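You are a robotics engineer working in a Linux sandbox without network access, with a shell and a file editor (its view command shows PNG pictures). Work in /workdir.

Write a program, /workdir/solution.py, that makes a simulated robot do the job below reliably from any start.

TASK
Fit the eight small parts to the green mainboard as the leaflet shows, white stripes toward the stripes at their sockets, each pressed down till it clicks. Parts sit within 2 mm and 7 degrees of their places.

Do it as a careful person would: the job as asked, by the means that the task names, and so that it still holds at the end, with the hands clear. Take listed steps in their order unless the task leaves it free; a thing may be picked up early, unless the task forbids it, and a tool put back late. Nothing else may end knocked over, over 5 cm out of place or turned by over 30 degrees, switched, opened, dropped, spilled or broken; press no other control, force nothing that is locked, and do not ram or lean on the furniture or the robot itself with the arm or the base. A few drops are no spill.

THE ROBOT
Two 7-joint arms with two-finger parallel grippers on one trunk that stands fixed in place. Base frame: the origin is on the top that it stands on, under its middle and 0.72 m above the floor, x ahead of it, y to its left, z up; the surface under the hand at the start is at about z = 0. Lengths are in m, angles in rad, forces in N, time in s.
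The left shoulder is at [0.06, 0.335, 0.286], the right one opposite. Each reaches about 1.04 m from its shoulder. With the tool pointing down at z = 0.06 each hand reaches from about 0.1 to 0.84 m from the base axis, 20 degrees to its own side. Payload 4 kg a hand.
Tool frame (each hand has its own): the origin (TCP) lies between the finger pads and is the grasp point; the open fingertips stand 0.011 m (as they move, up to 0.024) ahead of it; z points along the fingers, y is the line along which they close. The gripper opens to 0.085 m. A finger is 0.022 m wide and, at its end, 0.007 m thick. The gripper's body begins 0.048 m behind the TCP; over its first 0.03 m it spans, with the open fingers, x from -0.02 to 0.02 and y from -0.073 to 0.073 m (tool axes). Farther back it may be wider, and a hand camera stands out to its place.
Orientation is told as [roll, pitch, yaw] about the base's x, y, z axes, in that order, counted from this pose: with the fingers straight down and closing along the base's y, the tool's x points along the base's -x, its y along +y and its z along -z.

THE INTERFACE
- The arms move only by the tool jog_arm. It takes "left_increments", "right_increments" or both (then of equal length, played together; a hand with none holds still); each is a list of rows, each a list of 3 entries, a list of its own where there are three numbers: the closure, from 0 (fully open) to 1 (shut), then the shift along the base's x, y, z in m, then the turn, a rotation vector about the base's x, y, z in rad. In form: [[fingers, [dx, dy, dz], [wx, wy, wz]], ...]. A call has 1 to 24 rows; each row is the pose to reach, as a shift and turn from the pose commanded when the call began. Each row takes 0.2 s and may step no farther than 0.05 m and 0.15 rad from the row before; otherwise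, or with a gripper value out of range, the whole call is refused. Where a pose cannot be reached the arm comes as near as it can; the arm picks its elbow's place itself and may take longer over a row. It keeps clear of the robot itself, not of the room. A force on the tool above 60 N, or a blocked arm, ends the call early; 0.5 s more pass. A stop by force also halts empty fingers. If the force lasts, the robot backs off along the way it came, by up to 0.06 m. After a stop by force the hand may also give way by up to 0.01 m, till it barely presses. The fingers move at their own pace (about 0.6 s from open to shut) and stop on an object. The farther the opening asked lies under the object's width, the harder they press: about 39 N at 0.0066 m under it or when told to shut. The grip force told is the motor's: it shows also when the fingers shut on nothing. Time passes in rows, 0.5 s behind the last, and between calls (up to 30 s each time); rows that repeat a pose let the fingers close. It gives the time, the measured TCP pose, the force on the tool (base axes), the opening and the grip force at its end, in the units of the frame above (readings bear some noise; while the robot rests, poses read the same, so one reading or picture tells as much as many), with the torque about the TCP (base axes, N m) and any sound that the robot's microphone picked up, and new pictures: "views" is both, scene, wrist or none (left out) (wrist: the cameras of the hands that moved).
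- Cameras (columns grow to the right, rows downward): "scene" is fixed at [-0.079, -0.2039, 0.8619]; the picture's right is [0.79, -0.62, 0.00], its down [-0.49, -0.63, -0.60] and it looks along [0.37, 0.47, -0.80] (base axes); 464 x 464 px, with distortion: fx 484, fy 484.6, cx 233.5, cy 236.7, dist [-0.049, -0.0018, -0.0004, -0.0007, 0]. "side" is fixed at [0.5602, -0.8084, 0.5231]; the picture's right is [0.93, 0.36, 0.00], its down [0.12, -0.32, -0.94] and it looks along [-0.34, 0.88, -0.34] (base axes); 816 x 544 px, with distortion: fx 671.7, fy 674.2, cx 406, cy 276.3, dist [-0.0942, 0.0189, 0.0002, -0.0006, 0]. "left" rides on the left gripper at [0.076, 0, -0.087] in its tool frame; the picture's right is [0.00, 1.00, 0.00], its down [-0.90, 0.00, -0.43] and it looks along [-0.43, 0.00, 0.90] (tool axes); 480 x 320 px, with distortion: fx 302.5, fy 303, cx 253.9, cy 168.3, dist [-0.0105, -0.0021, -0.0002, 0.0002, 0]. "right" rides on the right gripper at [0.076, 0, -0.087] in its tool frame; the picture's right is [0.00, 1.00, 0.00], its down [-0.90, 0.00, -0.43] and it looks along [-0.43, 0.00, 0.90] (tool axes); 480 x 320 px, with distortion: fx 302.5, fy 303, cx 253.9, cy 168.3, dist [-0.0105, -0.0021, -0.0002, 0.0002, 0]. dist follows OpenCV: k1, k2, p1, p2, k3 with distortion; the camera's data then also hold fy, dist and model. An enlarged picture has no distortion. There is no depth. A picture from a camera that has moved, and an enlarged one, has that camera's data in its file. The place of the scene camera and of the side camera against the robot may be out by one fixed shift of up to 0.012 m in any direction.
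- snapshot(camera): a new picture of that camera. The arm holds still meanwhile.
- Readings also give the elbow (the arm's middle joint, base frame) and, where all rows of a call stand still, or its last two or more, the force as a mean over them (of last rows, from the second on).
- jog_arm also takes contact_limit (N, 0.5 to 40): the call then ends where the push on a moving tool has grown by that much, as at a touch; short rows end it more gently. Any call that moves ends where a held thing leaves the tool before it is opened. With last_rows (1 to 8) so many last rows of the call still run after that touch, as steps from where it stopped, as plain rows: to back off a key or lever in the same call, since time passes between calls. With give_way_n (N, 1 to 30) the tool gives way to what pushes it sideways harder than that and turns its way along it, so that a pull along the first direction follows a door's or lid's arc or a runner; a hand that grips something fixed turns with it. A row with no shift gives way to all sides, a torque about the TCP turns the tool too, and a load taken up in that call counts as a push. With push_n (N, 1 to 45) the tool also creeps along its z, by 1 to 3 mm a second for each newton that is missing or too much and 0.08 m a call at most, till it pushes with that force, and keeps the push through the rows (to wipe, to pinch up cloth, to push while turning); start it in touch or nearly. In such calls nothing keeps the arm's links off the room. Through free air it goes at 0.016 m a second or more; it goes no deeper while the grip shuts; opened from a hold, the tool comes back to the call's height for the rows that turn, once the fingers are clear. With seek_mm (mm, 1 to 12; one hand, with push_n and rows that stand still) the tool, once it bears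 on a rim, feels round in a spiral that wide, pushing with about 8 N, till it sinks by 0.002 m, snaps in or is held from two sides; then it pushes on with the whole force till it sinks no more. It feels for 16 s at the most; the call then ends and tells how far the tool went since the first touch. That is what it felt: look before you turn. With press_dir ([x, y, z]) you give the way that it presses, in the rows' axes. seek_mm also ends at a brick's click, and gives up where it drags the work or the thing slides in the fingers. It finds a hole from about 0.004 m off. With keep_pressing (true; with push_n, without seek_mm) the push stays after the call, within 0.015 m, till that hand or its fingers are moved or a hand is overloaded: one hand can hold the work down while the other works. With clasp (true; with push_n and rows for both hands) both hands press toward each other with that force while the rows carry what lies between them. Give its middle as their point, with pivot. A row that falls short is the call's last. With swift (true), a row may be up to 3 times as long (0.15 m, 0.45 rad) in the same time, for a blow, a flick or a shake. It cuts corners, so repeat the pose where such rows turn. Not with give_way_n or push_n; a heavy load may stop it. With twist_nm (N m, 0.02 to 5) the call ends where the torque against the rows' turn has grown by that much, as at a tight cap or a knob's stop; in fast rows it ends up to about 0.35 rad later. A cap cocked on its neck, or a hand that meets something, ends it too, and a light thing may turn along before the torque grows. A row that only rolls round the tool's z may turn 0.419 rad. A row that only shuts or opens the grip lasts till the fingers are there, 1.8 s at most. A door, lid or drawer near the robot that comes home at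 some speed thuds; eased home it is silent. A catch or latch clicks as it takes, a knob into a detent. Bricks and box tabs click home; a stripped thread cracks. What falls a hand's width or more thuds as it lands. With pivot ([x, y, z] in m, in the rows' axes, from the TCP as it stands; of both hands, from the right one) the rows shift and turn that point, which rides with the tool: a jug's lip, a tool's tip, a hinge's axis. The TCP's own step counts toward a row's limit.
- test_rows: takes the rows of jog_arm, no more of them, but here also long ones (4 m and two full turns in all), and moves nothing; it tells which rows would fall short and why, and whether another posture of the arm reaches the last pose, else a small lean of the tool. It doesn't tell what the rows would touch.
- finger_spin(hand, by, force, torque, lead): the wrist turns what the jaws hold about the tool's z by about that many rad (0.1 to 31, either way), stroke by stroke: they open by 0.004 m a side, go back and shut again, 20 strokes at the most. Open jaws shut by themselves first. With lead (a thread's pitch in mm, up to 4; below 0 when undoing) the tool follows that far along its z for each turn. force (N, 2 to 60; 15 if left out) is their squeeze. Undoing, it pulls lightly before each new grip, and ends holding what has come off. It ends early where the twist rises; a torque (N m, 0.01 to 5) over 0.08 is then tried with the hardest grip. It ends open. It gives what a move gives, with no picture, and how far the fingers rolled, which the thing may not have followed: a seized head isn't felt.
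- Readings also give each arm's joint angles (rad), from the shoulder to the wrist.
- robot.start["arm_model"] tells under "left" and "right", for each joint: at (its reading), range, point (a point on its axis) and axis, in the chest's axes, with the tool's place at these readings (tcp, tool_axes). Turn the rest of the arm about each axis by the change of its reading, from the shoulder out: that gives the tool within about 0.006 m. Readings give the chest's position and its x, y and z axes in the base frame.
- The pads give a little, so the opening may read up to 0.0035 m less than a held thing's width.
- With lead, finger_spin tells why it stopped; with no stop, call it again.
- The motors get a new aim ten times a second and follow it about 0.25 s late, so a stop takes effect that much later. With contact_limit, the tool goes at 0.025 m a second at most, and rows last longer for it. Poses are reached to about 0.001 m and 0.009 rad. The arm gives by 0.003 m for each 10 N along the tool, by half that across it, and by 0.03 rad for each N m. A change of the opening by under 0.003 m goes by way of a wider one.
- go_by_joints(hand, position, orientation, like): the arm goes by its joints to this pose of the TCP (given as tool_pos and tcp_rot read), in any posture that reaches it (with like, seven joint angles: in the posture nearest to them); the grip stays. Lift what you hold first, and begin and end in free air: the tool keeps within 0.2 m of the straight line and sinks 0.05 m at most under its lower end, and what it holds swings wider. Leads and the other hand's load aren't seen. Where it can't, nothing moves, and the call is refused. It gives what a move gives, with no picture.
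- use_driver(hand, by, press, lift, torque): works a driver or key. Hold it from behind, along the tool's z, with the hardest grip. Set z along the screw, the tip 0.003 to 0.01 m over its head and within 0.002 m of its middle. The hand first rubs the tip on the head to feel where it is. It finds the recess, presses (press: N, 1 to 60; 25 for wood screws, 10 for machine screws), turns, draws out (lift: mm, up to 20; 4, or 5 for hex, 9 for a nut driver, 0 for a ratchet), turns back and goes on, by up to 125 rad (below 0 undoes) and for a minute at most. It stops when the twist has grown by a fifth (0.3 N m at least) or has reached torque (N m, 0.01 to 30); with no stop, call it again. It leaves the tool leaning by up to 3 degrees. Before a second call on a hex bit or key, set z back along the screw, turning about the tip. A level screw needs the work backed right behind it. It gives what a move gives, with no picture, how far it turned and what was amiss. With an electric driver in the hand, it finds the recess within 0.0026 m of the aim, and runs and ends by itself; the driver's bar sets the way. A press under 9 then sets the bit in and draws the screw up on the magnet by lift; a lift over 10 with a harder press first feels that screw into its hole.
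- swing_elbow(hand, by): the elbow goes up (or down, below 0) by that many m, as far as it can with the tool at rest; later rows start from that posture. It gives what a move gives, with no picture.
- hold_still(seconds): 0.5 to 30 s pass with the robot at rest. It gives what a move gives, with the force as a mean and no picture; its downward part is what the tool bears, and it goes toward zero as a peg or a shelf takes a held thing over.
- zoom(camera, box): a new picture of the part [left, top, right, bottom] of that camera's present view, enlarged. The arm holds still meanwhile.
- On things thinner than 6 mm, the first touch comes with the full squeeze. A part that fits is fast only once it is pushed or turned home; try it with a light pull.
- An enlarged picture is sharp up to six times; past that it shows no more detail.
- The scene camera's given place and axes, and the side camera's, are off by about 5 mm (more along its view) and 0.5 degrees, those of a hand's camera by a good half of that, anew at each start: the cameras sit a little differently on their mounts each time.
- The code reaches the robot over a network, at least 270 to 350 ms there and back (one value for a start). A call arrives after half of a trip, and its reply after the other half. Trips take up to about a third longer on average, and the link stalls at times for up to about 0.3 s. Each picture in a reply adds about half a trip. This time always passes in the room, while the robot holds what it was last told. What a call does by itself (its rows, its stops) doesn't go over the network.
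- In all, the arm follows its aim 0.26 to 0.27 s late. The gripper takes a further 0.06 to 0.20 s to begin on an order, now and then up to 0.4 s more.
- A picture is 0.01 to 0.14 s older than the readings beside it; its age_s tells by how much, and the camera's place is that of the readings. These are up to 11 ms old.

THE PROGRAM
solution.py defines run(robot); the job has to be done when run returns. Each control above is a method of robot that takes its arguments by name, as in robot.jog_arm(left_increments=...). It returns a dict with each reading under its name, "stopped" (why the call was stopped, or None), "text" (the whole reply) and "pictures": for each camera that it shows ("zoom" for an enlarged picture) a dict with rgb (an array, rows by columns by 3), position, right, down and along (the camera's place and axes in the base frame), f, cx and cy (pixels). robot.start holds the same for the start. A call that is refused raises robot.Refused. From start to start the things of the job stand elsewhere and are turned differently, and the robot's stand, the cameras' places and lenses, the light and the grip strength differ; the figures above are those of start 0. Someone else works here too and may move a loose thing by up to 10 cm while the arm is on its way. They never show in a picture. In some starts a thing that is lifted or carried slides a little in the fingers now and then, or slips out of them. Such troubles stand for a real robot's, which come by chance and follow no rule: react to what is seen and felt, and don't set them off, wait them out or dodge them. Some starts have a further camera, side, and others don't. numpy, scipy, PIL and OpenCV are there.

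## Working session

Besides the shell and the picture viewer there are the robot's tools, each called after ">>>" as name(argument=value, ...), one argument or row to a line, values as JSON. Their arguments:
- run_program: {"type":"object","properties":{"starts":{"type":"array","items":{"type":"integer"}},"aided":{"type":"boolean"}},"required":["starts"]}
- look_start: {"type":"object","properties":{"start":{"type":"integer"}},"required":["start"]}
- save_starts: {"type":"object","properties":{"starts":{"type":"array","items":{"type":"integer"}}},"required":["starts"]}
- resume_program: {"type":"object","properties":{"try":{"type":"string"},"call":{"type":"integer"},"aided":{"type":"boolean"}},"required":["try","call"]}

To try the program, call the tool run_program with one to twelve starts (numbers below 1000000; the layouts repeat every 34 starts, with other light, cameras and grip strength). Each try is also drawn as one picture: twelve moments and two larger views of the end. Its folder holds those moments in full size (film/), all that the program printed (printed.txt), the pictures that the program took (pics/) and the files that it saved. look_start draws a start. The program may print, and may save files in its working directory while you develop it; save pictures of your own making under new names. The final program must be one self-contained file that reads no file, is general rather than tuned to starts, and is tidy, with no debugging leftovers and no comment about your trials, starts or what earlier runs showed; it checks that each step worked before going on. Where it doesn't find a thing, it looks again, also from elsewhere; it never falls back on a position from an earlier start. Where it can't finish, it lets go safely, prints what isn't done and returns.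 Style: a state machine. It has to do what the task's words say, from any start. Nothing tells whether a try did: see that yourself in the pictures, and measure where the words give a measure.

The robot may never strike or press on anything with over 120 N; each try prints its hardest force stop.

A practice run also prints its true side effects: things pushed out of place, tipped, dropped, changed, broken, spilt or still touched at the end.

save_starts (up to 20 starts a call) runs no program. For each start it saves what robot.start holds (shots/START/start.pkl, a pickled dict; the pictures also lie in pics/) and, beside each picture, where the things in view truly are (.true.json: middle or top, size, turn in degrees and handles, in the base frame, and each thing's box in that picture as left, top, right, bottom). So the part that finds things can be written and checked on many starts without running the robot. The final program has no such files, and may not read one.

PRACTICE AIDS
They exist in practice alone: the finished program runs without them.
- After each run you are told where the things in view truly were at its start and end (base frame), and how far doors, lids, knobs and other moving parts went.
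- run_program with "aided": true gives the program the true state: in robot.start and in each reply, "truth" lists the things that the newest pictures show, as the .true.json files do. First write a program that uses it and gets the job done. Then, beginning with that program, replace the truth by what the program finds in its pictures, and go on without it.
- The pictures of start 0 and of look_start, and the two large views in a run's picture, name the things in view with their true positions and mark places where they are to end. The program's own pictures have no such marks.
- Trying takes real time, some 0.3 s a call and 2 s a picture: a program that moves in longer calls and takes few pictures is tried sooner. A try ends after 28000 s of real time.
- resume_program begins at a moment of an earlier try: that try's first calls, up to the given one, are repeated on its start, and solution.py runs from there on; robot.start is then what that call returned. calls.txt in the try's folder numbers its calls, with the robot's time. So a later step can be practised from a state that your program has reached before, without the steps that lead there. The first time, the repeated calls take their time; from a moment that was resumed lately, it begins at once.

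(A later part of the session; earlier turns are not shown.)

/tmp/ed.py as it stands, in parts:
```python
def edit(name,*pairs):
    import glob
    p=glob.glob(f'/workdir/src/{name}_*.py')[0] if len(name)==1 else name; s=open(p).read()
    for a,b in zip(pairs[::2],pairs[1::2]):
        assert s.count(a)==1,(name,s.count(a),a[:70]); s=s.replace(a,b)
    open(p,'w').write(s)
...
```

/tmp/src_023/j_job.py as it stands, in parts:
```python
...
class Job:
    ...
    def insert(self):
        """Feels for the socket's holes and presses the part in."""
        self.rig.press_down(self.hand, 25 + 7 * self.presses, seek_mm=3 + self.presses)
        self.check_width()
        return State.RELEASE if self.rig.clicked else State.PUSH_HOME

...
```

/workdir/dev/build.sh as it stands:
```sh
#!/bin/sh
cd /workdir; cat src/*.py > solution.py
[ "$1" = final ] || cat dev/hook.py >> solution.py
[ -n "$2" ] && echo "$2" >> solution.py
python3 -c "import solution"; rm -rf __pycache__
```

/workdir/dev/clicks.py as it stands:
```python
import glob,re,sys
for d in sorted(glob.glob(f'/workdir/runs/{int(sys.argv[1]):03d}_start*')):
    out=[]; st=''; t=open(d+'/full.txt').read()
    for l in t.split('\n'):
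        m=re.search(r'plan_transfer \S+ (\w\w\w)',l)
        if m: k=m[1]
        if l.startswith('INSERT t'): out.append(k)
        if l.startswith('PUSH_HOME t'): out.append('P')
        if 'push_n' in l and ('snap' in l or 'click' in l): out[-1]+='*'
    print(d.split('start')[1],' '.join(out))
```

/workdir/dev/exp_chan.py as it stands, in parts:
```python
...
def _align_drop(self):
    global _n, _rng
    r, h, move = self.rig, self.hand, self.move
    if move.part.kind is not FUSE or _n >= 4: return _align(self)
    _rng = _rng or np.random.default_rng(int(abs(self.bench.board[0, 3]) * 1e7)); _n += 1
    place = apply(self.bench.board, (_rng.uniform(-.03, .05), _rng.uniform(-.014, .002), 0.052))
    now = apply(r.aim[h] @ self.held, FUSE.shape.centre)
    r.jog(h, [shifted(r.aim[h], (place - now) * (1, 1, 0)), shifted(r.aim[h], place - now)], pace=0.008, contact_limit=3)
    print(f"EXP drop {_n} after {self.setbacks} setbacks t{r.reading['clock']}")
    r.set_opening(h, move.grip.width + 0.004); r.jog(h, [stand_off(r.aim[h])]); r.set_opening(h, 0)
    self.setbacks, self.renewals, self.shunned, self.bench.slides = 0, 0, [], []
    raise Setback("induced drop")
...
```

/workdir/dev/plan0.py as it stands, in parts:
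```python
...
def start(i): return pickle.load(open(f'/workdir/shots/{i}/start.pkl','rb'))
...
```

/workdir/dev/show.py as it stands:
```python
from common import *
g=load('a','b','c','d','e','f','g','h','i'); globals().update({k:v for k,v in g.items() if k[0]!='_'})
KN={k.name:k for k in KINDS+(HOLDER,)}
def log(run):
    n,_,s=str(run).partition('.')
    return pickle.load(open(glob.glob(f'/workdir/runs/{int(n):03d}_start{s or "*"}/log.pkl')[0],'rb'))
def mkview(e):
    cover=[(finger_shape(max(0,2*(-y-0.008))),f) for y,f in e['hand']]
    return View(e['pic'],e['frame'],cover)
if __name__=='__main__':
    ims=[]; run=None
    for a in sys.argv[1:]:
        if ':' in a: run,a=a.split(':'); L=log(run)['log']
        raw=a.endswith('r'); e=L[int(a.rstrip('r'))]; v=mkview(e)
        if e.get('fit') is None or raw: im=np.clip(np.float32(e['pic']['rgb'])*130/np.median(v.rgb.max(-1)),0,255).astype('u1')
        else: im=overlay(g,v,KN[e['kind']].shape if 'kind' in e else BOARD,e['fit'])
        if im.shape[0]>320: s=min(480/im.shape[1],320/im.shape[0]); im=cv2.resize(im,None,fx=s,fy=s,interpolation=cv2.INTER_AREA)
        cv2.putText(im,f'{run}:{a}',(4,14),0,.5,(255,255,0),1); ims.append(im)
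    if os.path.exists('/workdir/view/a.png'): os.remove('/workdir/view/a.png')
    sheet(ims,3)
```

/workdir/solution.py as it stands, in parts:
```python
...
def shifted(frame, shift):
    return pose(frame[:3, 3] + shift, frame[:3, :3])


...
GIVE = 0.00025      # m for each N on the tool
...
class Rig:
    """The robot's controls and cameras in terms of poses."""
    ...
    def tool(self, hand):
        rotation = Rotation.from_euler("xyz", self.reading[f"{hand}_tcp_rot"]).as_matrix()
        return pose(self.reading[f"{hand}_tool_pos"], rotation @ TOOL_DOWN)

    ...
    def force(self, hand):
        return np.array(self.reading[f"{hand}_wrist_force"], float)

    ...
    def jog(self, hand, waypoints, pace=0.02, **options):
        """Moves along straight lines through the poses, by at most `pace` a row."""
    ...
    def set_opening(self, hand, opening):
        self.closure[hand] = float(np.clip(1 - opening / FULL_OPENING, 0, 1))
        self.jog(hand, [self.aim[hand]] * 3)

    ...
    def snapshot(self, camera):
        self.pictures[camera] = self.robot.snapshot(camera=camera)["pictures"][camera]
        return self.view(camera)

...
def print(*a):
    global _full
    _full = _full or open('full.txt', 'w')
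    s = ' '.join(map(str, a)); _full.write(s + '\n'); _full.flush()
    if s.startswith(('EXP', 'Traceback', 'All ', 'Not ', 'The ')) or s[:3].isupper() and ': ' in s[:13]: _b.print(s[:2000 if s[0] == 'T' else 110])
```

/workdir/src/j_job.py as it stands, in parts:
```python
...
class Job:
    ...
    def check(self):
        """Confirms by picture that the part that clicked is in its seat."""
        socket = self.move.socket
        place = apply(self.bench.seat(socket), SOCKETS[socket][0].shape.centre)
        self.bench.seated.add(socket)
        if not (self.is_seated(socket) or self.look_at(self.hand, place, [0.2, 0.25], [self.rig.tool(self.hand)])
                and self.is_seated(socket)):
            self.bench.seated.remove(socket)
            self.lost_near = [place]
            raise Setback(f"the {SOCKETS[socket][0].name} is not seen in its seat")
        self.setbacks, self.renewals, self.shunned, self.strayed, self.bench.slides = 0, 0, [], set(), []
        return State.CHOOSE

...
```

View /workdir/view/a.png

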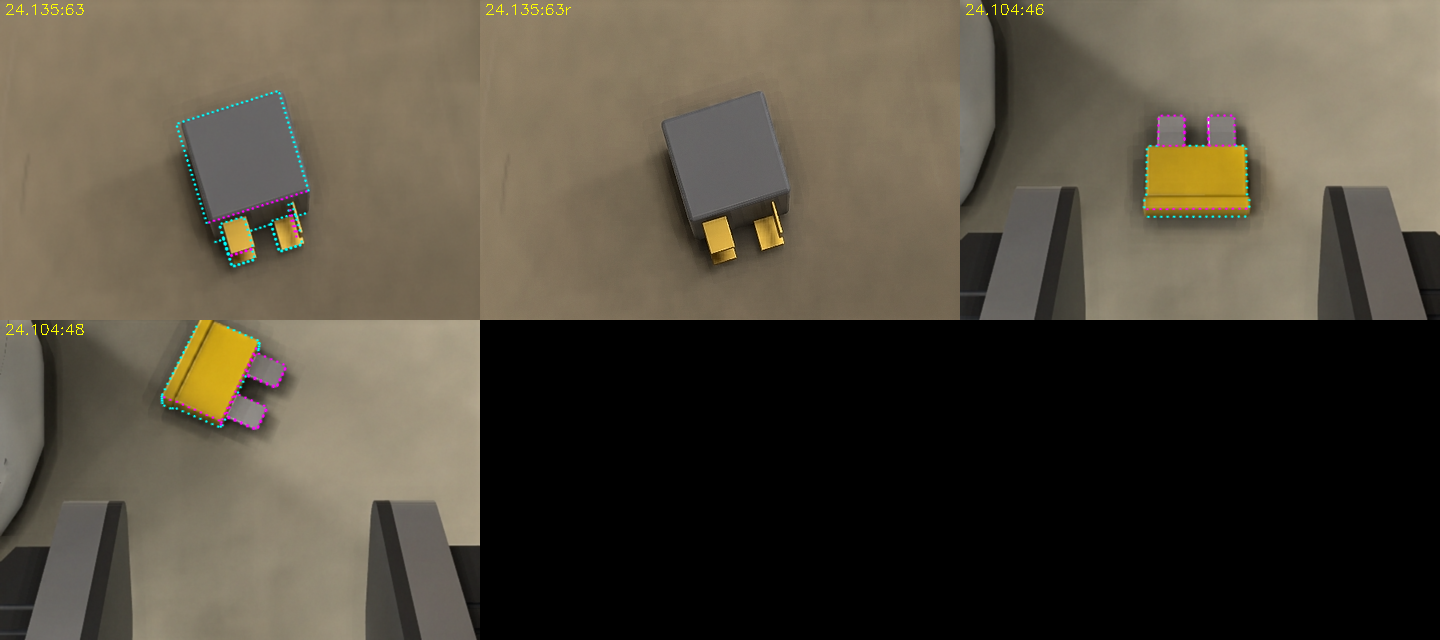

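```bash
cd /workdir && python3 - <<'E'
import sys; sys.path.insert(0,'dev'); from ed import *
edit('j',"self.setbacks, self.renewals, self.shunned, self.strayed, self.bench.slides = 0, 0, [], set(), []","self.setbacks, self.renewals, self.shunned, self.bench.slides = 0, 0, [], []")
E
dev/build.sh dev
```

```text
(no output)
```

>>> run_program(
  starts=[112,113,115,116,117,119,120,123,127,128,129,131],
  aided=false,
)

```text
start 112: the program ran to its end; ended at 495 s after 199 calls; force stops 0; side effects: none; picture: runs/025_start112/film.png
truly, at the start (base frame, m): driver module middle [0.223, 0.309, 0.012], turned 144.0 degrees; driver module middle [0.102, 0.033, 0.012], turned -171.0 degrees; driver module middle [0.351, -0.048, 0.012], turned -136.0 degrees; processor module middle [0.332, 0.15, 0.01], turned 165.0 degrees; plug-in relay middle [0.217, -0.191, 0.017], turned -62.0 degrees; flat fuse middle [0.274, 0.282, 0.002], turned 11.0 degrees; motor connector middle [0.126, -0.02, 0.011], turned -162.0 degrees; power connector middle [0.229, 0.166, 0.011], turned 119.0 degrees; mainboard leaflet middle [0.496, 0.156, 0.133], turned -93.0 degrees; thumb nut middle [0.255, -0.284, 0.022], turned -90.0 degrees; fuse holder middle [0.17, 0.205, 0.007], turned -90.0 degrees; thumb nut middle [0.255, -0.336, 0.022], turned -90.0 degrees; ring roller middle [0.201, -0.272, 0.019], turned -90.0 degrees; reducer leaflet middle [0.529, -0.475, 0.133], turned -90.0 degrees; ring roller middle [0.201, -0.31, 0.019], turned -90.0 degrees; peg holder middle [0.215, -0.31, 0.008], turned -90.0 degrees
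truly, at the end (base frame, m): driver module middle [0.231, 0.111, 0.031], turned -90.0 degrees; driver module middle [0.231, 0.073, 0.031], turned -90.0 degrees; driver module middle [0.231, 0.035, 0.031], turned -90.0 degrees; processor module middle [0.182, 0.109, 0.03], turned -90.0 degrees; plug-in relay middle [0.231, -0.005, 0.037], turned -90.0 degrees; flat fuse middle [0.177, 0.072, 0.029], turned -90.0 degrees; motor connector middle [0.175, 0.033, 0.03], turned -90.0 degrees; power connector middle [0.175, -0.005, 0.03], turned -90.0 degrees
All eight parts are fitted.

start 113: the program ran to its end; ended at 493 s after 218 calls; force stops 0; side effects: none; picture: runs/025_start113/film.png
truly, at the start (base frame, m): driver module middle [0.298, 0.199, 0.012], turned -43.0 degrees; driver module middle [0.319, 0.359, 0.012], turned 13.0 degrees; driver module middle [0.184, 0.365, 0.012], turned -162.0 degrees; processor module middle [0.338, 0.283, 0.01], turned 5.0 degrees; plug-in relay middle [0.252, -0.166, 0.017], turned -97.0 degrees; flat fuse middle [0.282, 0.311, 0.002], turned 55.0 degrees; motor connector middle [0.07, 0.123, 0.011], turned -51.0 degrees; power connector middle [0.326, 0.161, 0.011], turned 35.0 degrees; mainboard leaflet middle [0.502, -0.023, 0.133], turned -87.0 degrees; fuse holder middle [0.17, 0.205, 0.007], turned -90.0 degrees
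truly, at the end (base frame, m): driver module middle [0.231, 0.111, 0.031], turned -90.0 degrees; driver module middle [0.231, 0.073, 0.031], turned -90.0 degrees; driver module middle [0.231, 0.035, 0.031], turned -90.0 degrees; processor module middle [0.182, 0.109, 0.03], turned -90.0 degrees; plug-in relay middle [0.23, -0.005, 0.036], turned -90.0 degrees; flat fuse middle [0.177, 0.072, 0.029], turned -90.0 degrees; motor connector middle [0.175, 0.033, 0.03], turned -90.0 degrees; power connector middle [0.175, -0.005, 0.03], turned -90.0 degrees
All eight parts are fitted.

start 115: the program ran to its end; ended at 882 s after 368 calls; force stops 0; side effects: none; picture: runs/025_start115/film.png
truly, at the start (base frame, m): driver module middle [0.294, 0.619, 0.012], turned -142.0 degrees; driver module middle [0.347, 0.455, 0.012], turned 109.0 degrees; driver module middle [0.236, 0.539, 0.012], turned -111.0 degrees; processor module middle [0.41, 0.392, 0.01], turned -93.0 degrees; plug-in relay middle [0.412, 0.165, 0.017], turned 3.0 degrees; flat fuse middle [0.445, 0.508, 0.002], turned -144.0 degrees; motor connector middle [0.386, 0.242, 0.011], turned -161.0 degrees; power connector middle [0.392, 0.341, 0.011], turned -47.0 degrees; thumb nut middle [0.305, -0.034, 0.022], turned -90.0 degrees; thumb nut middle [0.305, -0.086, 0.022], turned -90.0 degrees; ring roller middle [0.251, -0.022, 0.019], turned -90.0 degrees; mainboard leaflet middle [0.577, 0.359, 0.133], turned -92.0 degrees; ring roller middle [0.251, -0.06, 0.019], turned -90.0 degrees; peg holder middle [0.265, -0.06, 0.008], turned -90.0 degrees; ring roller middle [0.251, -0.098, 0.019], turned -90.0 degrees; ring roller middle [0.213, -0.022, 0.019], turned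 -90.0 degrees
truly, at the end (base frame, m): driver module middle [0.281, 0.323, 0.031], turned -90.0 degrees; driver module middle [0.281, 0.285, 0.031], turned -90.0 degrees; driver module middle [0.281, 0.361, 0.031], turned -90.0 degrees; processor module middle [0.232, 0.359, 0.03], turned -90.0 degrees; plug-in relay middle [0.28, 0.245, 0.036], turned -90.0 degrees; flat fuse middle [0.227, 0.322, 0.03], turned -90.0 degrees; motor connector middle [0.225, 0.283, 0.03], turned -90.0 degrees; power connector middle [0.225, 0.245, 0.03], turned -90.0 degrees
LIFT: the lift of the driver module was stopped
CARRY: a move was stopped: stopped (left hand): the held thing left the tool; the commanded pose is now the me
CARRY: a move was stopped: stopped (right hand): the held thing left the tool; the commanded pose is now the m
All eight parts are fitted.

start 116: the program ran to its end; ended at 615 s after 256 calls; force stops 0; side effects: none; picture: runs/025_start116/film.png
truly, at the start (base frame, m): driver module middle [0.371, 0.259, 0.012], turned 38.0 degrees; driver module middle [0.274, 0.386, 0.012], turned -67.0 degrees; driver module middle [0.145, 0.276, 0.012], turned -81.0 degrees; processor module middle [0.195, 0.467, 0.01], turned 27.0 degrees; plug-in relay middle [0.339, 0.17, 0.017], turned 60.0 degrees; flat fuse middle [0.204, 0.057, 0.002], turned -81.0 degrees; motor connector middle [0.33, 0.355, 0.011], turned -54.0 degrees; power connector middle [0.27, 0.032, 0.011], turned -18.0 degrees; mainboard leaflet middle [0.546, 0.151, 0.133], turned -85.0 degrees; thumb nut middle [0.305, -0.134, 0.022], turned -90.0 degrees; ring roller middle [0.251, -0.122, 0.019], turned -90.0 degrees; thumb nut middle [0.305, -0.186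, 0.022], turned -90.0 degrees; ring roller middle [0.213, -0.122, 0.019], turned -90.0 degrees; ring roller middle [0.251, -0.16, 0.019], turned -90.0 degrees; peg holder middle [0.265, -0.16, 0.008], turned -90.0 degrees; ring roller middle [0.213, -0.16, 0.019], turned -90.0 degrees
truly, at the end (base frame, m): driver module middle [0.281, 0.261, 0.031], turned -90.0 degrees; driver module middle [0.281, 0.185, 0.031], turned -91.0 degrees; driver module middle [0.281, 0.223, 0.031], turned -90.0 degrees; processor module middle [0.232, 0.259, 0.03], turned -89.0 degrees; plug-in relay middle [0.28, 0.145, 0.036], turned -90.0 degrees; flat fuse middle [0.227, 0.222, 0.029], turned -90.0 degrees; motor connector middle [0.225, 0.183, 0.03], turned -91.0 degrees; power connector middle [0.225, 0.145, 0.03], turned -91.0 degrees
All eight parts are fitted.

start 117: the program ran to its end; ended at 638 s after 268 calls; force stops 0; side effects: none; picture: runs/025_start117/film.png
truly, at the start (base frame, m): driver module middle [0.241, 0.45, 0.012], turned 2.0 degrees; driver module middle [0.316, 0.469, 0.012], turned -8.0 degrees; driver module middle [0.317, 0.559, 0.012], turned 168.0 degrees; processor module middle [0.39, 0.394, 0.01], turned 29.0 degrees; plug-in relay middle [0.26, 0.016, 0.017], turned -12.0 degrees; flat fuse middle [0.386, 0.502, 0.002], turned 66.0 degrees; motor connector middle [0.254, 0.094, 0.011], turned -103.0 degrees; power connector middle [0.093, 0.186, 0.011], turned 173.0 degrees; thumb nut middle [0.355, -0.084, 0.022], turned -90.0 degrees; ring roller middle [0.301, -0.072, 0.019], turned -90.0 degrees; fuse holder middle [0.27, 0.405, 0.007], turned -90.0 degrees; thumb nut middle [0.355, -0.136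, 0.022], turned -90.0 degrees; ring roller middle [0.263, -0.072, 0.019], turned -90.0 degrees; ring roller middle [0.301, -0.11, 0.019], turned -90.0 degrees; mainboard leaflet middle [0.559, 0.266, 0.133], turned -83.0 degrees; ring roller middle [0.263, -0.11, 0.019], turned -90.0 degrees
truly, at the end (base frame, m): driver module middle [0.331, 0.273, 0.031], turned -90.0 degrees; driver module middle [0.331, 0.311, 0.031], turned -90.0 degrees; driver module middle [0.331, 0.235, 0.031], turned -90.0 degrees; processor module middle [0.282, 0.309, 0.03], turned -90.0 degrees; plug-in relay middle [0.33, 0.195, 0.036], turned -90.0 degrees; flat fuse middle [0.277, 0.272, 0.03], turned -90.0 degrees; motor connector middle [0.275, 0.233, 0.03], turned -90.0 degrees; power connector middle [0.275, 0.195, 0.03], turned -90.0 degrees
GRASP: the fingers did not close on the flat fuse as planned
REACH: the flat fuse is no longer where it was
All eight parts are fitted.

start 119: the program ran to its end; ended at 1007 s after 411 calls; force stops 0; side effects: none; picture: runs/025_start119/film.png
truly, at the start (base frame, m): driver module middle [0.155, 0.329, 0.012], turned -178.0 degrees; driver module middle [0.2, 0.408, 0.012], turned 89.0 degrees; driver module middle [0.384, 0.31, 0.012], turned -143.0 degrees; processor module middle [0.114, 0.16, 0.01], turned 130.0 degrees; plug-in relay middle [0.412, -0.009, 0.017], turned 112.0 degrees; flat fuse middle [0.328, 0.477, 0.002], turned 15.0 degrees; motor connector middle [0.386, 0.239, 0.011], turned -94.0 degrees; power connector middle [0.125, 0.275, 0.011], turned -22.0 degrees; thumb nut middle [0.305, -0.134, 0.022], turned -90.0 degrees; ring roller middle [0.251, -0.122, 0.019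], turned -90.0 degrees; mainboard leaflet middle [0.52, 0.243, 0.133], turned -88.0 degrees; thumb nut middle [0.305, -0.186, 0.022], turned -90.0 degrees; ring roller middle [0.213, -0.122, 0.019], turned -90.0 degrees; ring roller middle [0.251, -0.16, 0.019], turned -90.0 degrees; peg holder middle [0.265, -0.16, 0.008], turned -90.0 degrees; ring roller middle [0.213, -0.16, 0.019], turned -90.0 degrees
truly, at the end (base frame, m): driver module middle [0.281, 0.185, 0.031], turned -90.0 degrees; driver module middle [0.281, 0.223, 0.031], turned -89.0 degrees; driver module middle [0.281, 0.261, 0.031], turned -90.0 degrees; processor module middle [0.232, 0.259, 0.03], turned -90.0 degrees; plug-in relay middle [0.28, 0.145, 0.036], turned -90.0 degrees; flat fuse middle [0.227, 0.222, 0.029], turned -90.0 degrees; motor connector middle [0.225, 0.183, 0.03], turned -90.0 degrees; power connector middle [0.225, 0.145, 0.03], turned -90.0 degrees
LIFT: the relay has left its place in the fingers
GRASP: the fingers did not close on the flat fuse as planned
ALIGN: the hand was stopped on its way to the socket
All eight parts are fitted.

start 120: the program ran to its end; ended at 643 s after 274 calls; force stops 0; side effects: none; picture: runs/025_start120/film.png
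truly, at the start (base frame, m): driver module middle [0.178, 0.25, 0.012], turned -86.0 degrees; driver module middle [0.418, 0.126, 0.012], turned -116.0 degrees; driver module middle [0.123, 0.249, 0.012], turned 34.0 degrees; processor module middle [0.367, 0.431, 0.01], turned 74.0 degrees; plug-in relay middle [0.242, -0.041, 0.017], turned 151.0 degrees; flat fuse middle [0.101, 0.083, 0.002], turned -153.0 degrees; motor connector middle [0.38, 0.274, 0.011], turned 41.0 degrees; power connector middle [0.076, -0.011, 0.011], turned -22.0 degrees; mainboard leaflet middle [0.559, 0.254, 0.133], turned -87.0 degrees; thumb nut middle [0.305, -0.134, 0.022], turned -90.0 degrees; fuse holder middle [0.22, 0.355, 0.007], turned -90.0 degrees; ring roller middle [0.251, -0.122, 0.019], turned -90.0 degrees; ring roller middle [0.213, -0.122, 0.019], turned -90.0 degrees; thumb nut middle [0.305, -0.186, 0.022], turned -90.0 degrees; ring roller middle [0.251, -0.16, 0.019], turned -90.0 degrees; peg holder middle [0.265, -0.16, 0.008], turned -90.0 degrees
truly, at the end (base frame, m): driver module middle [0.281, 0.223, 0.031], turned -90.0 degrees; driver module middle [0.281, 0.185, 0.031], turned -90.0 degrees; driver module middle [0.281, 0.261, 0.031], turned -90.0 degrees; processor module middle [0.232, 0.258, 0.03], turned -90.0 degrees; plug-in relay middle [0.28, 0.145, 0.036], turned -90.0 degrees; flat fuse middle [0.227, 0.222, 0.03], turned -90.0 degrees; motor connector middle [0.225, 0.183, 0.03], turned -90.0 degrees; power connector middle [0.225, 0.145, 0.03], turned -90.0 degrees
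GRASP: the hand does not get to its place
REACH: the power connector is no longer where it was
All eight parts are fitted.

start 123: the program ran to its end; ended at 619 s after 249 calls; force stops 0; side effects: none; picture: runs/025_start123/film.png
truly, at the start (base frame, m): driver module middle [0.215, 0.232, 0.012], turned -39.0 degrees; driver module middle [0.111, 0.091, 0.012], turned 38.0 degrees; driver module middle [0.215, -0.136, 0.012], turned 103.0 degrees; processor module middle [0.258, 0.283, 0.01], turned -175.0 degrees; plug-in relay middle [0.026, -0.197, 0.017], turned 12.0 degrees; flat fuse middle [0.331, 0.065, 0.002], turned 164.0 degrees; motor connector middle [0.212, -0.104, 0.011], turned -176.0 degrees; power connector middle [0.338, -0.107, 0.011], turned -144.0 degrees; mainboard leaflet middle [0.48, 0.146, 0.133], turned -87.0 degrees; reducer leaflet middle [0.529, -0.475, 0.133], turned -90.0 degrees; thumb nut middle [0.255, -0.336, 0.022], turned -90.0 degrees; thumb nut middle [0.255, -0.284, 0.022], turned -90.0 degrees; ring roller middle [0.201, -0.348, 0.019], turned -90.0 degrees; peg holder middle [0.215, -0.31, 0.008], turned -90.0 degrees; ring roller middle [0.201, -0.31, 0.019], turned -90.0 degrees; fuse holder middle [0.17, 0.205, 0.007], turned -90.0 degrees
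truly, at the end (base frame, m): driver module middle [0.231, 0.111, 0.031], turned -90.0 degrees; driver module middle [0.231, 0.073, 0.031], turned -90.0 degrees; driver module middle [0.231, 0.035, 0.031], turned -90.0 degrees; processor module middle [0.182, 0.109, 0.03], turned -89.0 degrees; plug-in relay middle [0.23, -0.005, 0.036], turned -90.0 degrees; flat fuse middle [0.177, 0.072, 0.029], turned -90.0 degrees; motor connector middle [0.175, 0.033, 0.03], turned -90.0 degrees; power connector middle [0.175, -0.005, 0.03], turned -90.0 degrees
All eight parts are fitted.

start 127: the program ran to its end; ended at 564 s after 216 calls; force stops 0; side effects: none; picture: runs/025_start127/film.png
truly, at the start (base frame, m): driver module middle [0.227, 0.249, 0.012], turned 173.0 degrees; driver module middle [0.175, 0.318, 0.012], turned -150.0 degrees; driver module middle [0.094, 0.071, 0.012], turned 36.0 degrees; processor module middle [0.336, 0.154, 0.01], turned -32.0 degrees; plug-in relay middle [0.122, -0.008, 0.017], turned 143.0 degrees; flat fuse middle [0.225, 0.302, 0.002], turned 156.0 degrees; motor connector middle [0.247, 0.2, 0.011], turned 93.0 degrees; power connector middle [0.273, -0.169, 0.011], turned 159.0 degrees; mainboard leaflet middle [0.501, 0.044, 0.133], turned -92.0 degrees; fuse holder middle [0.17, 0.205, 0.007], turned -90.0 degrees
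truly, at the end (base frame, m): driver module middle [0.231, 0.111, 0.031], turned -90.0 degrees; driver module middle [0.231, 0.073, 0.031], turned -90.0 degrees; driver module middle [0.231, 0.035, 0.031], turned -90.0 degrees; processor module middle [0.182, 0.109, 0.03], turned -90.0 degrees; plug-in relay middle [0.23, -0.005, 0.036], turned -90.0 degrees; flat fuse middle [0.177, 0.072, 0.03], turned -90.0 degrees; motor connector middle [0.175, 0.033, 0.03], turned -91.0 degrees; power connector middle [0.175, -0.005, 0.03], turned -91.0 degrees
All eight parts are fitted.

start 128: the program ran to its end; ended at 606 s after 257 calls; force stops 0; side effects: none; picture: runs/025_start128/film.png
truly, at the start (base frame, m): driver module middle [0.405, 0.127, 0.012], turned 127.0 degrees; driver module middle [0.466, 0.44, 0.012], turned 3.0 degrees; driver module middle [0.244, 0.059, 0.012], turned 84.0 degrees; processor module middle [0.096, 0.508, 0.01], turned -103.0 degrees; plug-in relay middle [0.425, 0.185, 0.017], turned 118.0 degrees; flat fuse middle [0.255, 0.03, 0.002], turned -18.0 degrees; motor connector middle [0.166, -0.022, 0.011], turned -145.0 degrees; power connector middle [0.266, -0.033, 0.011], turned -149.0 degrees; thumb nut middle [0.305, -0.134, 0.022], turned -90.0 degrees; mainboard leaflet middle [0.559, 0.16, 0.133], turned -92.0 degrees; thumb nut middle [0.305, -0.186, 0.022], turned -90.0 degrees; ring roller middle [0.251, -0.122, 0.019], turned -90.0 degrees; ring roller middle [0.251, -0.16, 0.019], turned -90.0 degrees; peg holder middle [0.265, -0.16, 0.008], turned -90.0 degrees; reducer leaflet middle [0.579, -0.325, 0.133], turned -90.0 degrees; ring roller middle [0.251, -0.198, 0.019], turned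 -90.0 degrees
truly, at the end (base frame, m): driver module middle [0.281, 0.185, 0.031], turned -90.0 degrees; driver module middle [0.281, 0.261, 0.031], turned -90.0 degrees; driver module middle [0.281, 0.223, 0.031], turned -90.0 degrees; processor module middle [0.232, 0.259, 0.03], turned -90.0 degrees; plug-in relay middle [0.28, 0.145, 0.037], turned -90.0 degrees; flat fuse middle [0.227, 0.222, 0.03], turned -90.0 degrees; motor connector middle [0.225, 0.183, 0.03], turned -90.0 degrees; power connector middle [0.225, 0.145, 0.03], turned -90.0 degrees
All eight parts are fitted.

start 129: the program ran to its end; ended at 574 s after 224 calls; force stops 0; side effects: none; picture: runs/025_start129/film.png
truly, at the start (base frame, m): driver module middle [0.107, 0.65, 0.012], turned 35.0 degrees; driver module middle [0.336, 0.521, 0.012], turned -126.0 degrees; driver module middle [0.325, 0.315, 0.012], turned -64.0 degrees; processor module middle [0.251, 0.526, 0.01], turned -68.0 degrees; plug-in relay middle [0.287, 0.369, 0.017], turned -25.0 degrees; flat fuse middle [0.335, 0.479, 0.002], turned 0.0 degrees; motor connector middle [0.223, 0.197, 0.011], turned -44.0 degrees; power connector middle [0.244, 0.088, 0.011], turned -136.0 degrees; mainboard leaflet middle [0.498, 0.451, 0.133], turned -88.0 degrees; thumb nut middle [0.255, 0.016, 0.022], turned -90.0 degrees; thumb nut middle [0.255, -0.036, 0.022], turned -90.0 degrees; ring roller middle [0.201, 0.028, 0.019], turned -90.0 degrees; ring roller middle [0.201, -0.01, 0.019], turned -90.0 degrees; peg holder middle [0.215, -0.01, 0.008], turned -90.0 degrees; ring roller middle [0.201, -0.048, 0.019], turned -90.0 degrees; reducer leaflet middle [0.529, -0.175,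 0.133], turned -90.0 degrees
truly, at the end (base frame, m): driver module middle [0.231, 0.335, 0.031], turned -90.0 degrees; driver module middle [0.231, 0.411, 0.031], turned -90.0 degrees; driver module middle [0.231, 0.373, 0.031], turned -90.0 degrees; processor module middle [0.182, 0.409, 0.03], turned -90.0 degrees; plug-in relay middle [0.23, 0.295, 0.036], turned -90.0 degrees; flat fuse middle [0.177, 0.372, 0.029], turned -90.0 degrees; motor connector middle [0.175, 0.333, 0.03], turned -91.0 degrees; power connector middle [0.175, 0.295, 0.03], turned -90.0 degrees
All eight parts are fitted.

start 131: the program ran to its end; ended at 711 s after 304 calls; force stops 0; side effects: none; picture: runs/025_start131/film.png
truly, at the start (base frame, m): driver module middle [0.137, 0.289, 0.012], turned 46.0 degrees; driver module middle [0.121, 0.407, 0.012], turned 120.0 degrees; driver module middle [0.302, 0.352, 0.012], turned 15.0 degrees; processor module middle [0.426, 0.423, 0.01], turned -57.0 degrees; plug-in relay middle [0.372, 0.354, 0.017], turned 43.0 degrees; flat fuse middle [0.252, 0.48, 0.002], turned -61.0 degrees; motor connector middle [0.38, 0.251, 0.011], turned -94.0 degrees; power connector middle [0.142, 0.157, 0.011], turned 84.0 degrees; mainboard leaflet middle [0.527, 0.152, 0.133], turned -92.0 degrees; thumb nut middle [0.305, -0.134, 0.022], turned -90.0 degrees; ring roller middle [0.251, -0.122, 0.019], turned -90.0 degrees; thumb nut middle [0.305, -0.186, 0.022], turned -90.0 degrees; ring roller middle [0.213, -0.122, 0.019], turned -90.0 degrees; ring roller middle [0.251, -0.16, 0.019], turned -90.0 degrees; peg holder middle [0.265, -0.16, 0.008], turned -90.0 degrees; ring roller middle [0.213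, -0.16, 0.019], turned -90.0 degrees
truly, at the end (base frame, m): driver module middle [0.281, 0.185, 0.031], turned -90.0 degrees; driver module middle [0.281, 0.223, 0.031], turned -90.0 degrees; driver module middle [0.281, 0.261, 0.031], turned -90.0 degrees; processor module middle [0.232, 0.259, 0.03], turned -90.0 degrees; plug-in relay middle [0.28, 0.145, 0.036], turned -90.0 degrees; flat fuse middle [0.227, 0.222, 0.03], turned -90.0 degrees; motor connector middle [0.225, 0.183, 0.03], turned -90.0 degrees; power connector middle [0.225, 0.145, 0.03], turned -90.0 degrees
GRASP: the fingers did not close on the driver module as planned
REACH: the driver module is no longer where it was
ALIGN: the hand was stopped on its way to the socket
All eight parts are fitted.
```

```bash
cd /workdir && python3 dev/clicks.py 25; grep -B11 -A5 -m1 "GRASP: the hand does not" runs/025_start120/full.txt | cut -c1-220; echo ----; grep -B8 -A5 -m1 "GRASP: the fingers did not close" runs/025_start119/full.txt | cut -c1-220; echo ---;  grep -B8 -A3 -m1 "LIFT: the relay has" runs/025_start119/full.txt | cut -c1-220; grep -h "thud" runs/02[45]_*/full.txt | cut -c1-150 | head -20
```

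```text
112 dri* dri* dri* pro* rel* fla* mot* pow*
113 dri* dri* dri* pro* rel* fla* mot* pow*
115 dri* dri* dri* pro* rel* fla* mot* pow*
116 dri* dri* dri* pro P rel* fla* mot* pow*
117 dri* dri* dri* pro* rel* fla* mot* pow*
119 dri* dri* dri* pro* rel* fla* mot* pow*
120 dri* dri* dri* pro* rel* fla* mot* pow*
123 dri* dri* dri* pro* rel* fla* mot* pow*
127 dri* dri* dri* pro* rel* fla* mot* pow*
128 dri* dri* dri* pro* rel* fla* mot* pow*
129 dri* dri* dri* pro* rel* fla* mot* pow*
131 dri* dri* dri* pro* rel* fla* mot* pow*
    spots [0.2s] #36 15
GRASP t180.9 cpu19
      t185.0 jog {'contact_limit': 5} err [ 5.   3.6 28.3] rot 0.002 F [0.9, 0.1, 0.9] w 0.0231    
      t186.0 jog {'contact_limit': 6} err [ 4.2  2.7 22.3] rot 0.002 F [0.3, 0.2, 0.1] w 0.0231    
      t187.1 jog {'contact_limit': 6} err [ 3.   2.  16.9] rot 0.003 F [0.0, -0.3, 0.7] w 0.0231    
      t188.1 jog {'contact_limit': 6} err [ 2.6  1.6 13. ] rot 0.001 F [0.4, 0.8, -0.2] w 0.0231    
      t194.8 jog {} err [ 3.1  3.  -3. ] rot 0.002 F [0.4, -0.1, 1.1] w 0.0231    
      t195.8 jog {'contact_limit': 3} err [ 3.1  3.  -3.1] rot 0.000 F [0.1, 0.2, -0.4] w 0.0231    
      t196.8 jog {} err [ 6.2  5.3 -6.1] rot 0.002 F [-0.1, 0.4, -0.1] w 0.0231    
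      t198.9 jog {} err [ 3.1  2.3 -3.1] rot 0.000 F [-0.3, 0.3, -0.1] w 0.0231    
      t199.9 jog {'contact_limit': 3} err [ 3.1  2.3 -3.2] rot 0.000 F [0.4, -0.4, 0.6] w 0.0231    
GRASP: the hand does not get to its place
RECOVER t199.9 cpu19
      t202.4 jog {} err [ 3.4  1.8 -2.9] rot 0.000 F [0.4, 0.5, -0.1] w 0.0231    
CHOOSE t202.4 cpu19
    plan_transfer [0.2s] driver module right socket 0 cost 3.3 (1, 30, -1) tilt 30/30 tip [ 1.8  1.6 15.8] goal [281.1 260.6  19.5] yaw -90.3 tilt 0.1
REACH t202.4 cpu19
----
CHECK t705.3 cpu117
    seated? #122 [-0.2  0.4 -0.2] [ 0.006 -0.004  0.002] a 0.55
CHOOSE t705.3 cpu118
    plan_transfer [0.1s] flat fuse right socket 5 cost 4.3 (0, 330, 1) tilt 57/30 tip [ 0.   7.  12.7] goal [227.1 221.9  19.7] yaw -90.4 tilt 0.2
REACH t705.3 cpu118
    locate_part [0.2s] #123 flat fuse at [328. 477.   2.] [0.0] -> c [328.2 477.1   2.1]  1.7] yaw 14.7 tilt 87.1 a 0.69
    spots [0.2s] #124 6
GRASP t717.2 cpu118
GRASP: the fingers did not close on the flat fuse as planned
RECOVER t726.8 cpu118
CHOOSE t730.9 cpu118
    plan_transfer [0.1s] flat fuse right socket 5 cost 4.3 (0, 320, 1) tilt 47/40 tip [ 0.   5.9 11.6] goal [227.1 221.9  19.7] yaw -90.4 tilt 0.2
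REACH t730.9 cpu118
    locate_part [0.8s] #125 flat fuse at [328. 477.   2.] [0.0] -> c [324.3 482.3   2.1] 1.7] yaw -10.9 tilt 87.1 a 0.63
---
CHOOSE t359.9 cpu26
    plan_transfer [0.3s] relay right socket 4 cost 0.3 (1, 0, 1) tilt 0/0 tip [ 0.9  0.  26.6] goal [279.5 144.6  19.3] yaw -90.4 tilt 0.2
REACH t359.9 cpu26
    locate_part [0.3s] #57 relay at [412.  -9.  17.] [0.0] -> c [411.8  -8.3  16.5]  0. ] yaw 112.0 tilt 0.0 a 0.66
    locate_part [0.2s] #58 fuse holder at [412.  -9.  17.] [0.0] -> c [410.   -4.1   6.5]  0. ] yaw -67.8 tilt 0.0 a 0.38
    spots [0.2s] #59 13
GRASP t363.3 cpu27
LIFT t372.8 cpu27
LIFT: the relay has left its place in the fingers
RECOVER t377.1 cpu27
CHOOSE t378.8 cpu27
SURVEY t378.8 cpu27
      t798.4 joints {} err [ 29.7 -45.2 -13.3] rot 1.429 F [0.3, -0.1, 0.2] w 0.0 thud  stopped (right hand): the held thing left the tool; the comman
```

```bash
cd /workdir && grep -B8 -A9 -m1 "^PUSH_HOME" runs/025_start116/full.txt | cut -c1-250; grep -l "^PUSH_HOME" runs/0*/full.txt; for r in 16 17 18 19 20; do python3 dev/clicks.py $r | grep " P"; done
```

```text
GRASP t298.2 cpu22
LIFT t307.7 cpu22
    locate_held [0.0s] #47 d [-0.02  0.53  0.  ] rot [ 0.002  0.034 -0.   ] a 0.72 | c [217.3 477.   78.4] 8.4] yaw 26.2 tilt 2.1 prior c [217.1 477.5  78.4]
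CARRY t312.0 cpu22
ALIGN t318.9 cpu22
    locate_held [0.0s] #48 d [-0.16  0.01 -0.47] rot [ 0.001 -0.033 -0.001] a 0.66 | c [233.7 259.5  42.1] .1] yaw -90.5 tilt 2.0 prior c [233.7 259.7  41.7]
INSERT t325.1 cpu22
      t338.1 jog {'push_n': 25, 'seek_mm': 3} err [  0.6  -5.7 -12.4] rot 0.153 F [-0.5, -0.5, 0.9] w 0.0188  [-0.0002, -0.0046, -0.0088] stopped in row 3 (left hand): it sank and bears again, or is held from two sides; the comm 
PUSH_HOME t338.1 cpu22
      t341.1 jog {'push_n': 28} err [-0.1 -0.5 -0.6] rot 0.019 F [1.1, -3.2, 30.5] w 0.0188    
      t344.3 jog {'contact_limit': 5} err [  0.3   0.5 -11.8] rot 0.021 F [-0.4, 0.5, 0.8] w 0.0188   stopped in row 7 (left hand): the force on the tool changed by as much as was asked; the c 
RELEASE t344.3 cpu22
CHECK t348.4 cpu22
    seated? #49 [ 0.3 -0.9 -0.2] [-0.005 -0.013 -0.006] a 0.53
CHOOSE t348.4 cpu22
    plan_transfer [0.6s] relay left socket 4 cost 0.8 (1, 10, -1) tilt 10/10 tip [-1.7  0.  23.7] goal [279.5 144.9  19.4] yaw -90.6 tilt 0.2
REACH t348.4 cpu23
    locate_part [0.4s] #50 relay at [338. 170.  17.] [0.0] -> c [339.  169.   16.5]   -0.] yaw 59.7 tilt 0.0 a 0.60
runs/025_start116/full.txt
```

```bash
cd /workdir && export OMP_NUM_THREADS=1; python3 dev/show.py 25.116:47 48 49 47r 48r 49r; grep -B14 -m1 "^PUSH_HOME" runs/025_start116/full.txt | head -6 | cut -c1-250; grep calibrate_mount runs/025_start116/full.txt; grep -n "3[12][0-9]\.[0-9] s\|33[0-9]\.[0-9] s\|34[0-9]\.[0-9] s" runs/025_start116/calls.txt
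```

```text
    calibrate_mount [0.0s] mount [-0.7 -0.2 -0.1] [ 3.4 -3.2  4. ] board [255.2 205.1  -0.1] yaw -90.6 tilt 0.2 scatter [1.4 3.4 3.7 2.8]
CHOOSE t290.9 cpu21
    plan_transfer [0.2s] processor module left socket 3 cost 3.3 (1, 40, -1) tilt 40/40 tip [ 6.3 -1.  14.8] goal [232.7 259.3  19.4] yaw -90.6 tilt 0.2
REACH t290.9 cpu21
    locate_part [0.5s] #45 processor module at [196. 468.  10.] [0.0] -> c [194.1 466.5  10.1]   0.1] yaw 26.4 tilt 0.0 a 0.51
    spots [0.2s] #46 8
    calibrate_mount [0.0s] mount [-1.1  0.6  3.4] [ 0.8 -3.8  7.3] board [255.1 204.8  -0.1] yaw -90.5 tilt 0.2 scatter [1.4 1.5 1.7 0.7]
    calibrate_mount [0.0s] mount [-0.7 -0.2 -0.1] [ 3.4 -3.2  4. ] board [255.2 205.1  -0.1] yaw -90.6 tilt 0.2 scatter [1.4 3.4 3.7 2.8]
128:128 312.0 s jog_arm
129:129 312.3 s zoom
130:130 315.8 s go_by_joints
131:131 318.9 s go_by_joints
132:132 322.2 s jog_arm
133:133 322.6 s zoom
134:134 324.0 s jog_arm
135:135 325.1 s jog_arm
136:136 338.1 s jog_arm
137:137 341.1 s jog_arm
138:138 342.1 s jog_arm
139:139 344.3 s jog_arm
140:140 346.1 s jog_arm
141:141 348.4 s jog_arm
142:142 348.7 s zoom
```

View /workdir/view/a.png

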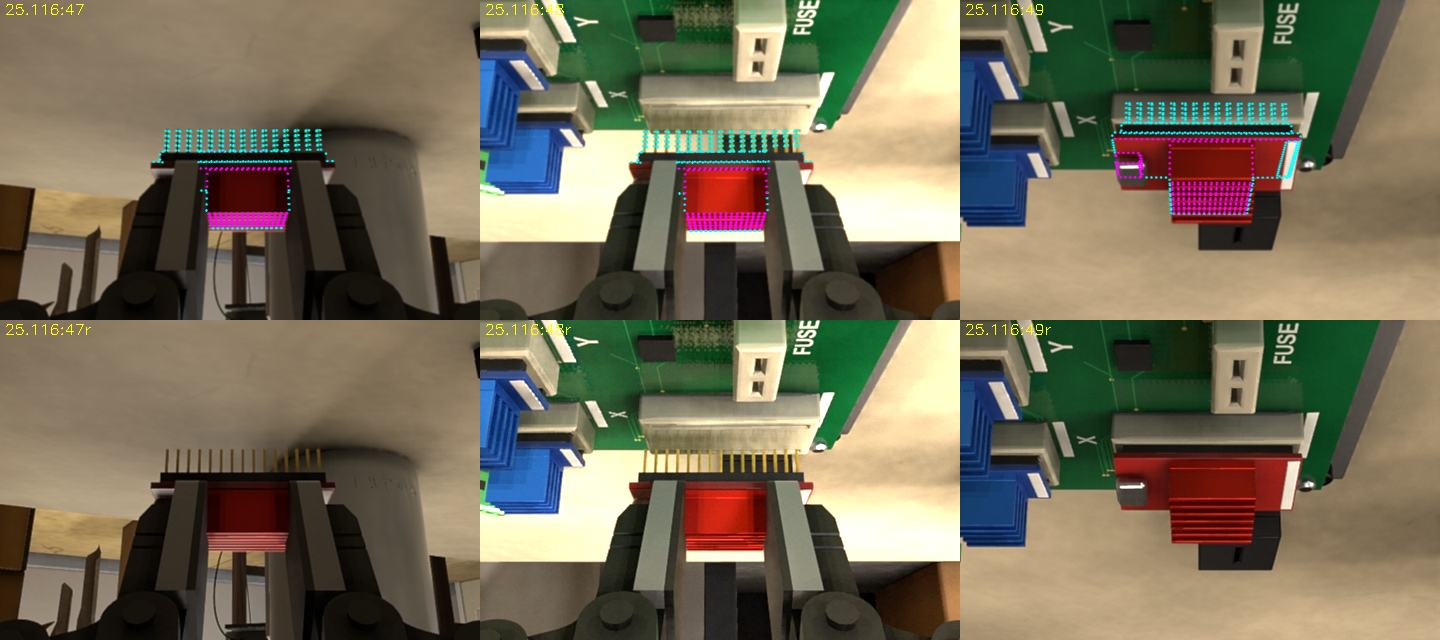

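```bash
cd /workdir && cat src/*.py > solution.py && cat >> solution.py <<'E'


def run(robot):
    def say(tag, r):
        print(tag, r["clock"], r.get("heard"), "|", r["stopped"], "| F", r["left_wrist_force"], "T", r["left_ft_torque"], r["left_tool_pos"], r["left_tcp_rot"])
    def truth():
        r = robot.snapshot(camera="left")
        print([(t["centre"], t["yaw"], t["tilt"]) for t in r["truth"] if "processor" in t["name"]])
    print(robot.start["text"][:260])
    say("start", robot.start)
    if not robot.start["pictures"]:
        robot.start["pictures"] = {}
    rig = Rig(robot); rig.closure["left"] = 1.0
    truth()
    for f in (28, 36, 44):
        rig.jog("left", [rig.aim["left"]] * 10, push_n=f, press_dir=[0, 0, -1]); say(f"push {f}", rig.reading)
        rig.aim["left"] = shifted(rig.tool("left"), -GIVE * rig.force("left")); rig.jog("left", [rig.tool("left")]); say("ease", rig.reading)
        truth()
    for lim in (5, 8):
        rig.jog("left", [shifted(rig.aim["left"], 0.008 * Z)], pace=0.001, contact_limit=lim); say(f"pull {lim}", rig.reading)
        truth()
E
grep -m2 "seek_mm" runs/025_start116/full.txt | cut -c1-260
```

```text
      t147.0 jog {'push_n': 25, 'seek_mm': 3} err [ 0.5 -0.5 -8.4] rot 0.007 F [0.5, 0.4, 0.4] w 0.0141 snap [0.0002, 0.0001, -0.0051] stopped in row 3 (right hand): it sank and bears again, or is held from two sides; the com 
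      t188.6 jog {'push_n': 25, 'seek_mm': 3} err [ 0.4  1.  -9. ] rot 0.020 F [-0.7, -0.2, 1.3] w 0.0137 snap [0.0007, 0.0004, -0.0049] stopped in row 3 (right hand): it sank and bears again, or is held from two sides; the com 
```

>>> resume_program(
  try="025_start116",
  call=136,
  aided=true,
)

```text
start 116: the program ran to its end; ended at 357 s after 14 calls; force stops 0; side effects: ab cpu is still touched; picture: runs/026_start116/film.png
truly, at the start (base frame, m): driver module middle [0.371, 0.259, 0.012], turned 38.0 degrees; driver module middle [0.274, 0.386, 0.012], turned -67.0 degrees; driver module middle [0.145, 0.276, 0.012], turned -81.0 degrees; processor module middle [0.195, 0.467, 0.01], turned 27.0 degrees; plug-in relay middle [0.339, 0.17, 0.017], turned 60.0 degrees; flat fuse middle [0.204, 0.057, 0.002], turned -81.0 degrees; motor connector middle [0.33, 0.355, 0.011], turned -54.0 degrees; power connector middle [0.27, 0.032, 0.011], turned -18.0 degrees; mainboard leaflet middle [0.546, 0.151, 0.133], turned -85.0 degrees; thumb nut middle [0.305, -0.134, 0.022], turned -90.0 degrees; ring roller middle [0.251, -0.122, 0.019], turned -90.0 degrees; thumb nut middle [0.305, -0.186, 0.022], turned -90.0 degrees; ring roller middle [0.213, -0.122, 0.019], turned -90.0 degrees; ring roller middle [0.251, -0.16, 0.019], turned -90.0 degrees; peg holder middle [0.265, -0.16, 0.008], turned -90.0 degrees; ring roller middle [0.213, -0.16, 0.019], turned -90.0 degrees
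truly, at the end (base frame, m): driver module middle [0.281, 0.261, 0.031], turned -90.0 degrees; driver module middle [0.281, 0.185, 0.031], turned -91.0 degrees; driver module middle [0.281, 0.223, 0.031], turned -90.0 degrees; processor module middle [0.232, 0.258, 0.031], turned -90.0 degrees; plug-in relay middle [0.339, 0.17, 0.017], turned 60.0 degrees; flat fuse middle [0.204, 0.057, 0.002], turned -81.0 degrees; motor connector middle [0.33, 0.355, 0.011], turned -54.0 degrees; power connector middle [0.27, 0.032, 0.011], turned -18.0 degrees; fuse holder middle [0.22, 0.355, 0.007], turned -90.0 degrees; mainboard leaflet middle [0.546, 0.151, 0.133], turned -85.0 degrees; ring roller middle [0.213, -0.122, 0.019], turned -90.0 degrees; ring roller middle [0.251, -0.122, 0.019], turned -90.0 degrees; thumb nut middle [0.305, -0.134, 0.022], turned -90.0 degrees; ring roller middle [0.213, -0.16, 0.019], turned -90.0 degrees; ring roller middle [0.251, -0.16, 0.019], turned -90.0 degrees; peg holder middle [0.265, -0.16, 0.008], turned -90.0 degrees
clock: 338.1
left_tool_pos: [0.2311, 0.2326, 0.0491]
left_tcp_rot: [0.009, -0.85, 1.572]
left_wrist_force: [0.2, 0.5, 1.7]
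left_mean force: [-0.74, -1.21, 10.46]
left_ft_torque: [-0.01, -0.03, -0.02]
left_gripper_width: 0.0188
left_grasp_force: 22.7
left_joint
start 338.1 None | stopped in row 3 (left hand): it sank and bears again, or is held from two sides; the commanded pose is now the measured one | F [0.2, 0.5, 1.7] T [-0.01, -0.03, -0.02] [0.2311, 0.2326, 0.0491] [0.009, -0.85, 1.572]
[([0.232, 0.258, 0.031], -90.0, 10)]
push 28 341.6 None | None | F [-0.7, -3.4, 27.3] T [0.38, -0.01, 0.0] [0.2311, 0.2324, 0.0485] [0.005, -0.869, 1.574]
ease 342.6 None | None | F [0.6, -1.6, 11.3] T [0.26, 0.0, -0.01] [0.2311, 0.2326, 0.0488] [0.007, -0.861, 1.572]
[([0.232, 0.257, 0.031], -90.0, 11)]
push 36 346.0 None | None | F [0.3, -3.0, 36.4] T [0.52, 0.02, -0.04] [0.2311, 0.2323, 0.0483] [0.003, -0.874, 1.576]
ease 347.0 None | None | F [-0.7, -0.5, 12.8] T [0.24, 0.0, -0.01] [0.2312, 0.2326, 0.0487] [0.009, -0.862, 1.573]
[([0.232, 0.258, 0.031], -90.0, 11)]
push 44 350.4 None | None | F [-1.5, -4.2, 43.4] T [0.68, -0.01, 0.01] [0.2312, 0.2322, 0.048] [0.005, -0.883, 1.576]
ease 351.4 None | None | F [1.8, 1.8, 13.9] T [0.35, -0.05, 0.0] [0.2311, 0.2325, 0.0484] [0.004, -0.867, 1.576]
[([0.232, 0.257, 0.031], -90.0, 11)]
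pull 5 354.4 None | stopped in row 8 (left hand): the force on the tool changed by as much as was asked; the commanded pose now lies on the row's line, as far along as the tool got | F [0.4, 2.6, -0.7] T [-0.01, -0.04, 0.03] [0.2311, 0.2327, 0.0489] [0.007, -0.857, 1.572]
[([0.232, 0.258, 0.031], -90.0, 10)]
pull 8 356.5 None | stopped in row 4 (left hand): the force on the tool changed by as much as was asked; the commanded pose now lies on the row's line, as far along as the tool got | F [2.5, 2.7, -1.3] T [-0.01, -0.08, -0.03] [0.231, 0.2327, 0.0492] [0.003, -0.856, 1.574]
[([0.232, 0.258, 0.031], -90.0, 10)]
```

```bash
cd /workdir && cat src/*.py > solution.py && cat >> solution.py <<'E'


def run(robot):
    def say(tag, r):
        print(tag, r["clock"], r.get("heard"), "|", (r["stopped"] or "")[:30], "| F", r["left_wrist_force"], "T", r["left_ft_torque"], r["left_tool_pos"], r["left_tcp_rot"], r["left_gripper_width"])
    def truth():
        r = robot.snapshot(camera="left")
        print([(t["centre"], t["yaw"], t["tilt"]) for t in r["truth"] if "processor" in t["name"]], r.get("heard"))
    rig = Rig(robot); rig.closure["left"] = 1.0
    truth()
    rig.set_opening("left", 0.024); say("open", rig.reading); truth()
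    r = robot.hold_still(seconds=3); say("wait", r); truth()
    rig.set_opening("left", 0); say("shut", rig.reading); truth()
    for f in (12, 20, 28):
        rig.jog("left", [rig.aim["left"]] * 10, push_n=f, press_dir=[0, 0, -1]); say(f"push {f}", rig.reading)
        rig.aim["left"] = shifted(rig.tool("left"), -GIVE * rig.force("left")); rig.jog("left", [rig.tool("left")]); say("ease", rig.reading)
        truth()
    for lim in (5, 8):
        rig.jog("left", [shifted(rig.aim["left"], 0.008 * Z)], pace=0.001, contact_limit=lim); say(f"pull {lim}", rig.reading)
        truth()
E
```

```text
(no output)
```

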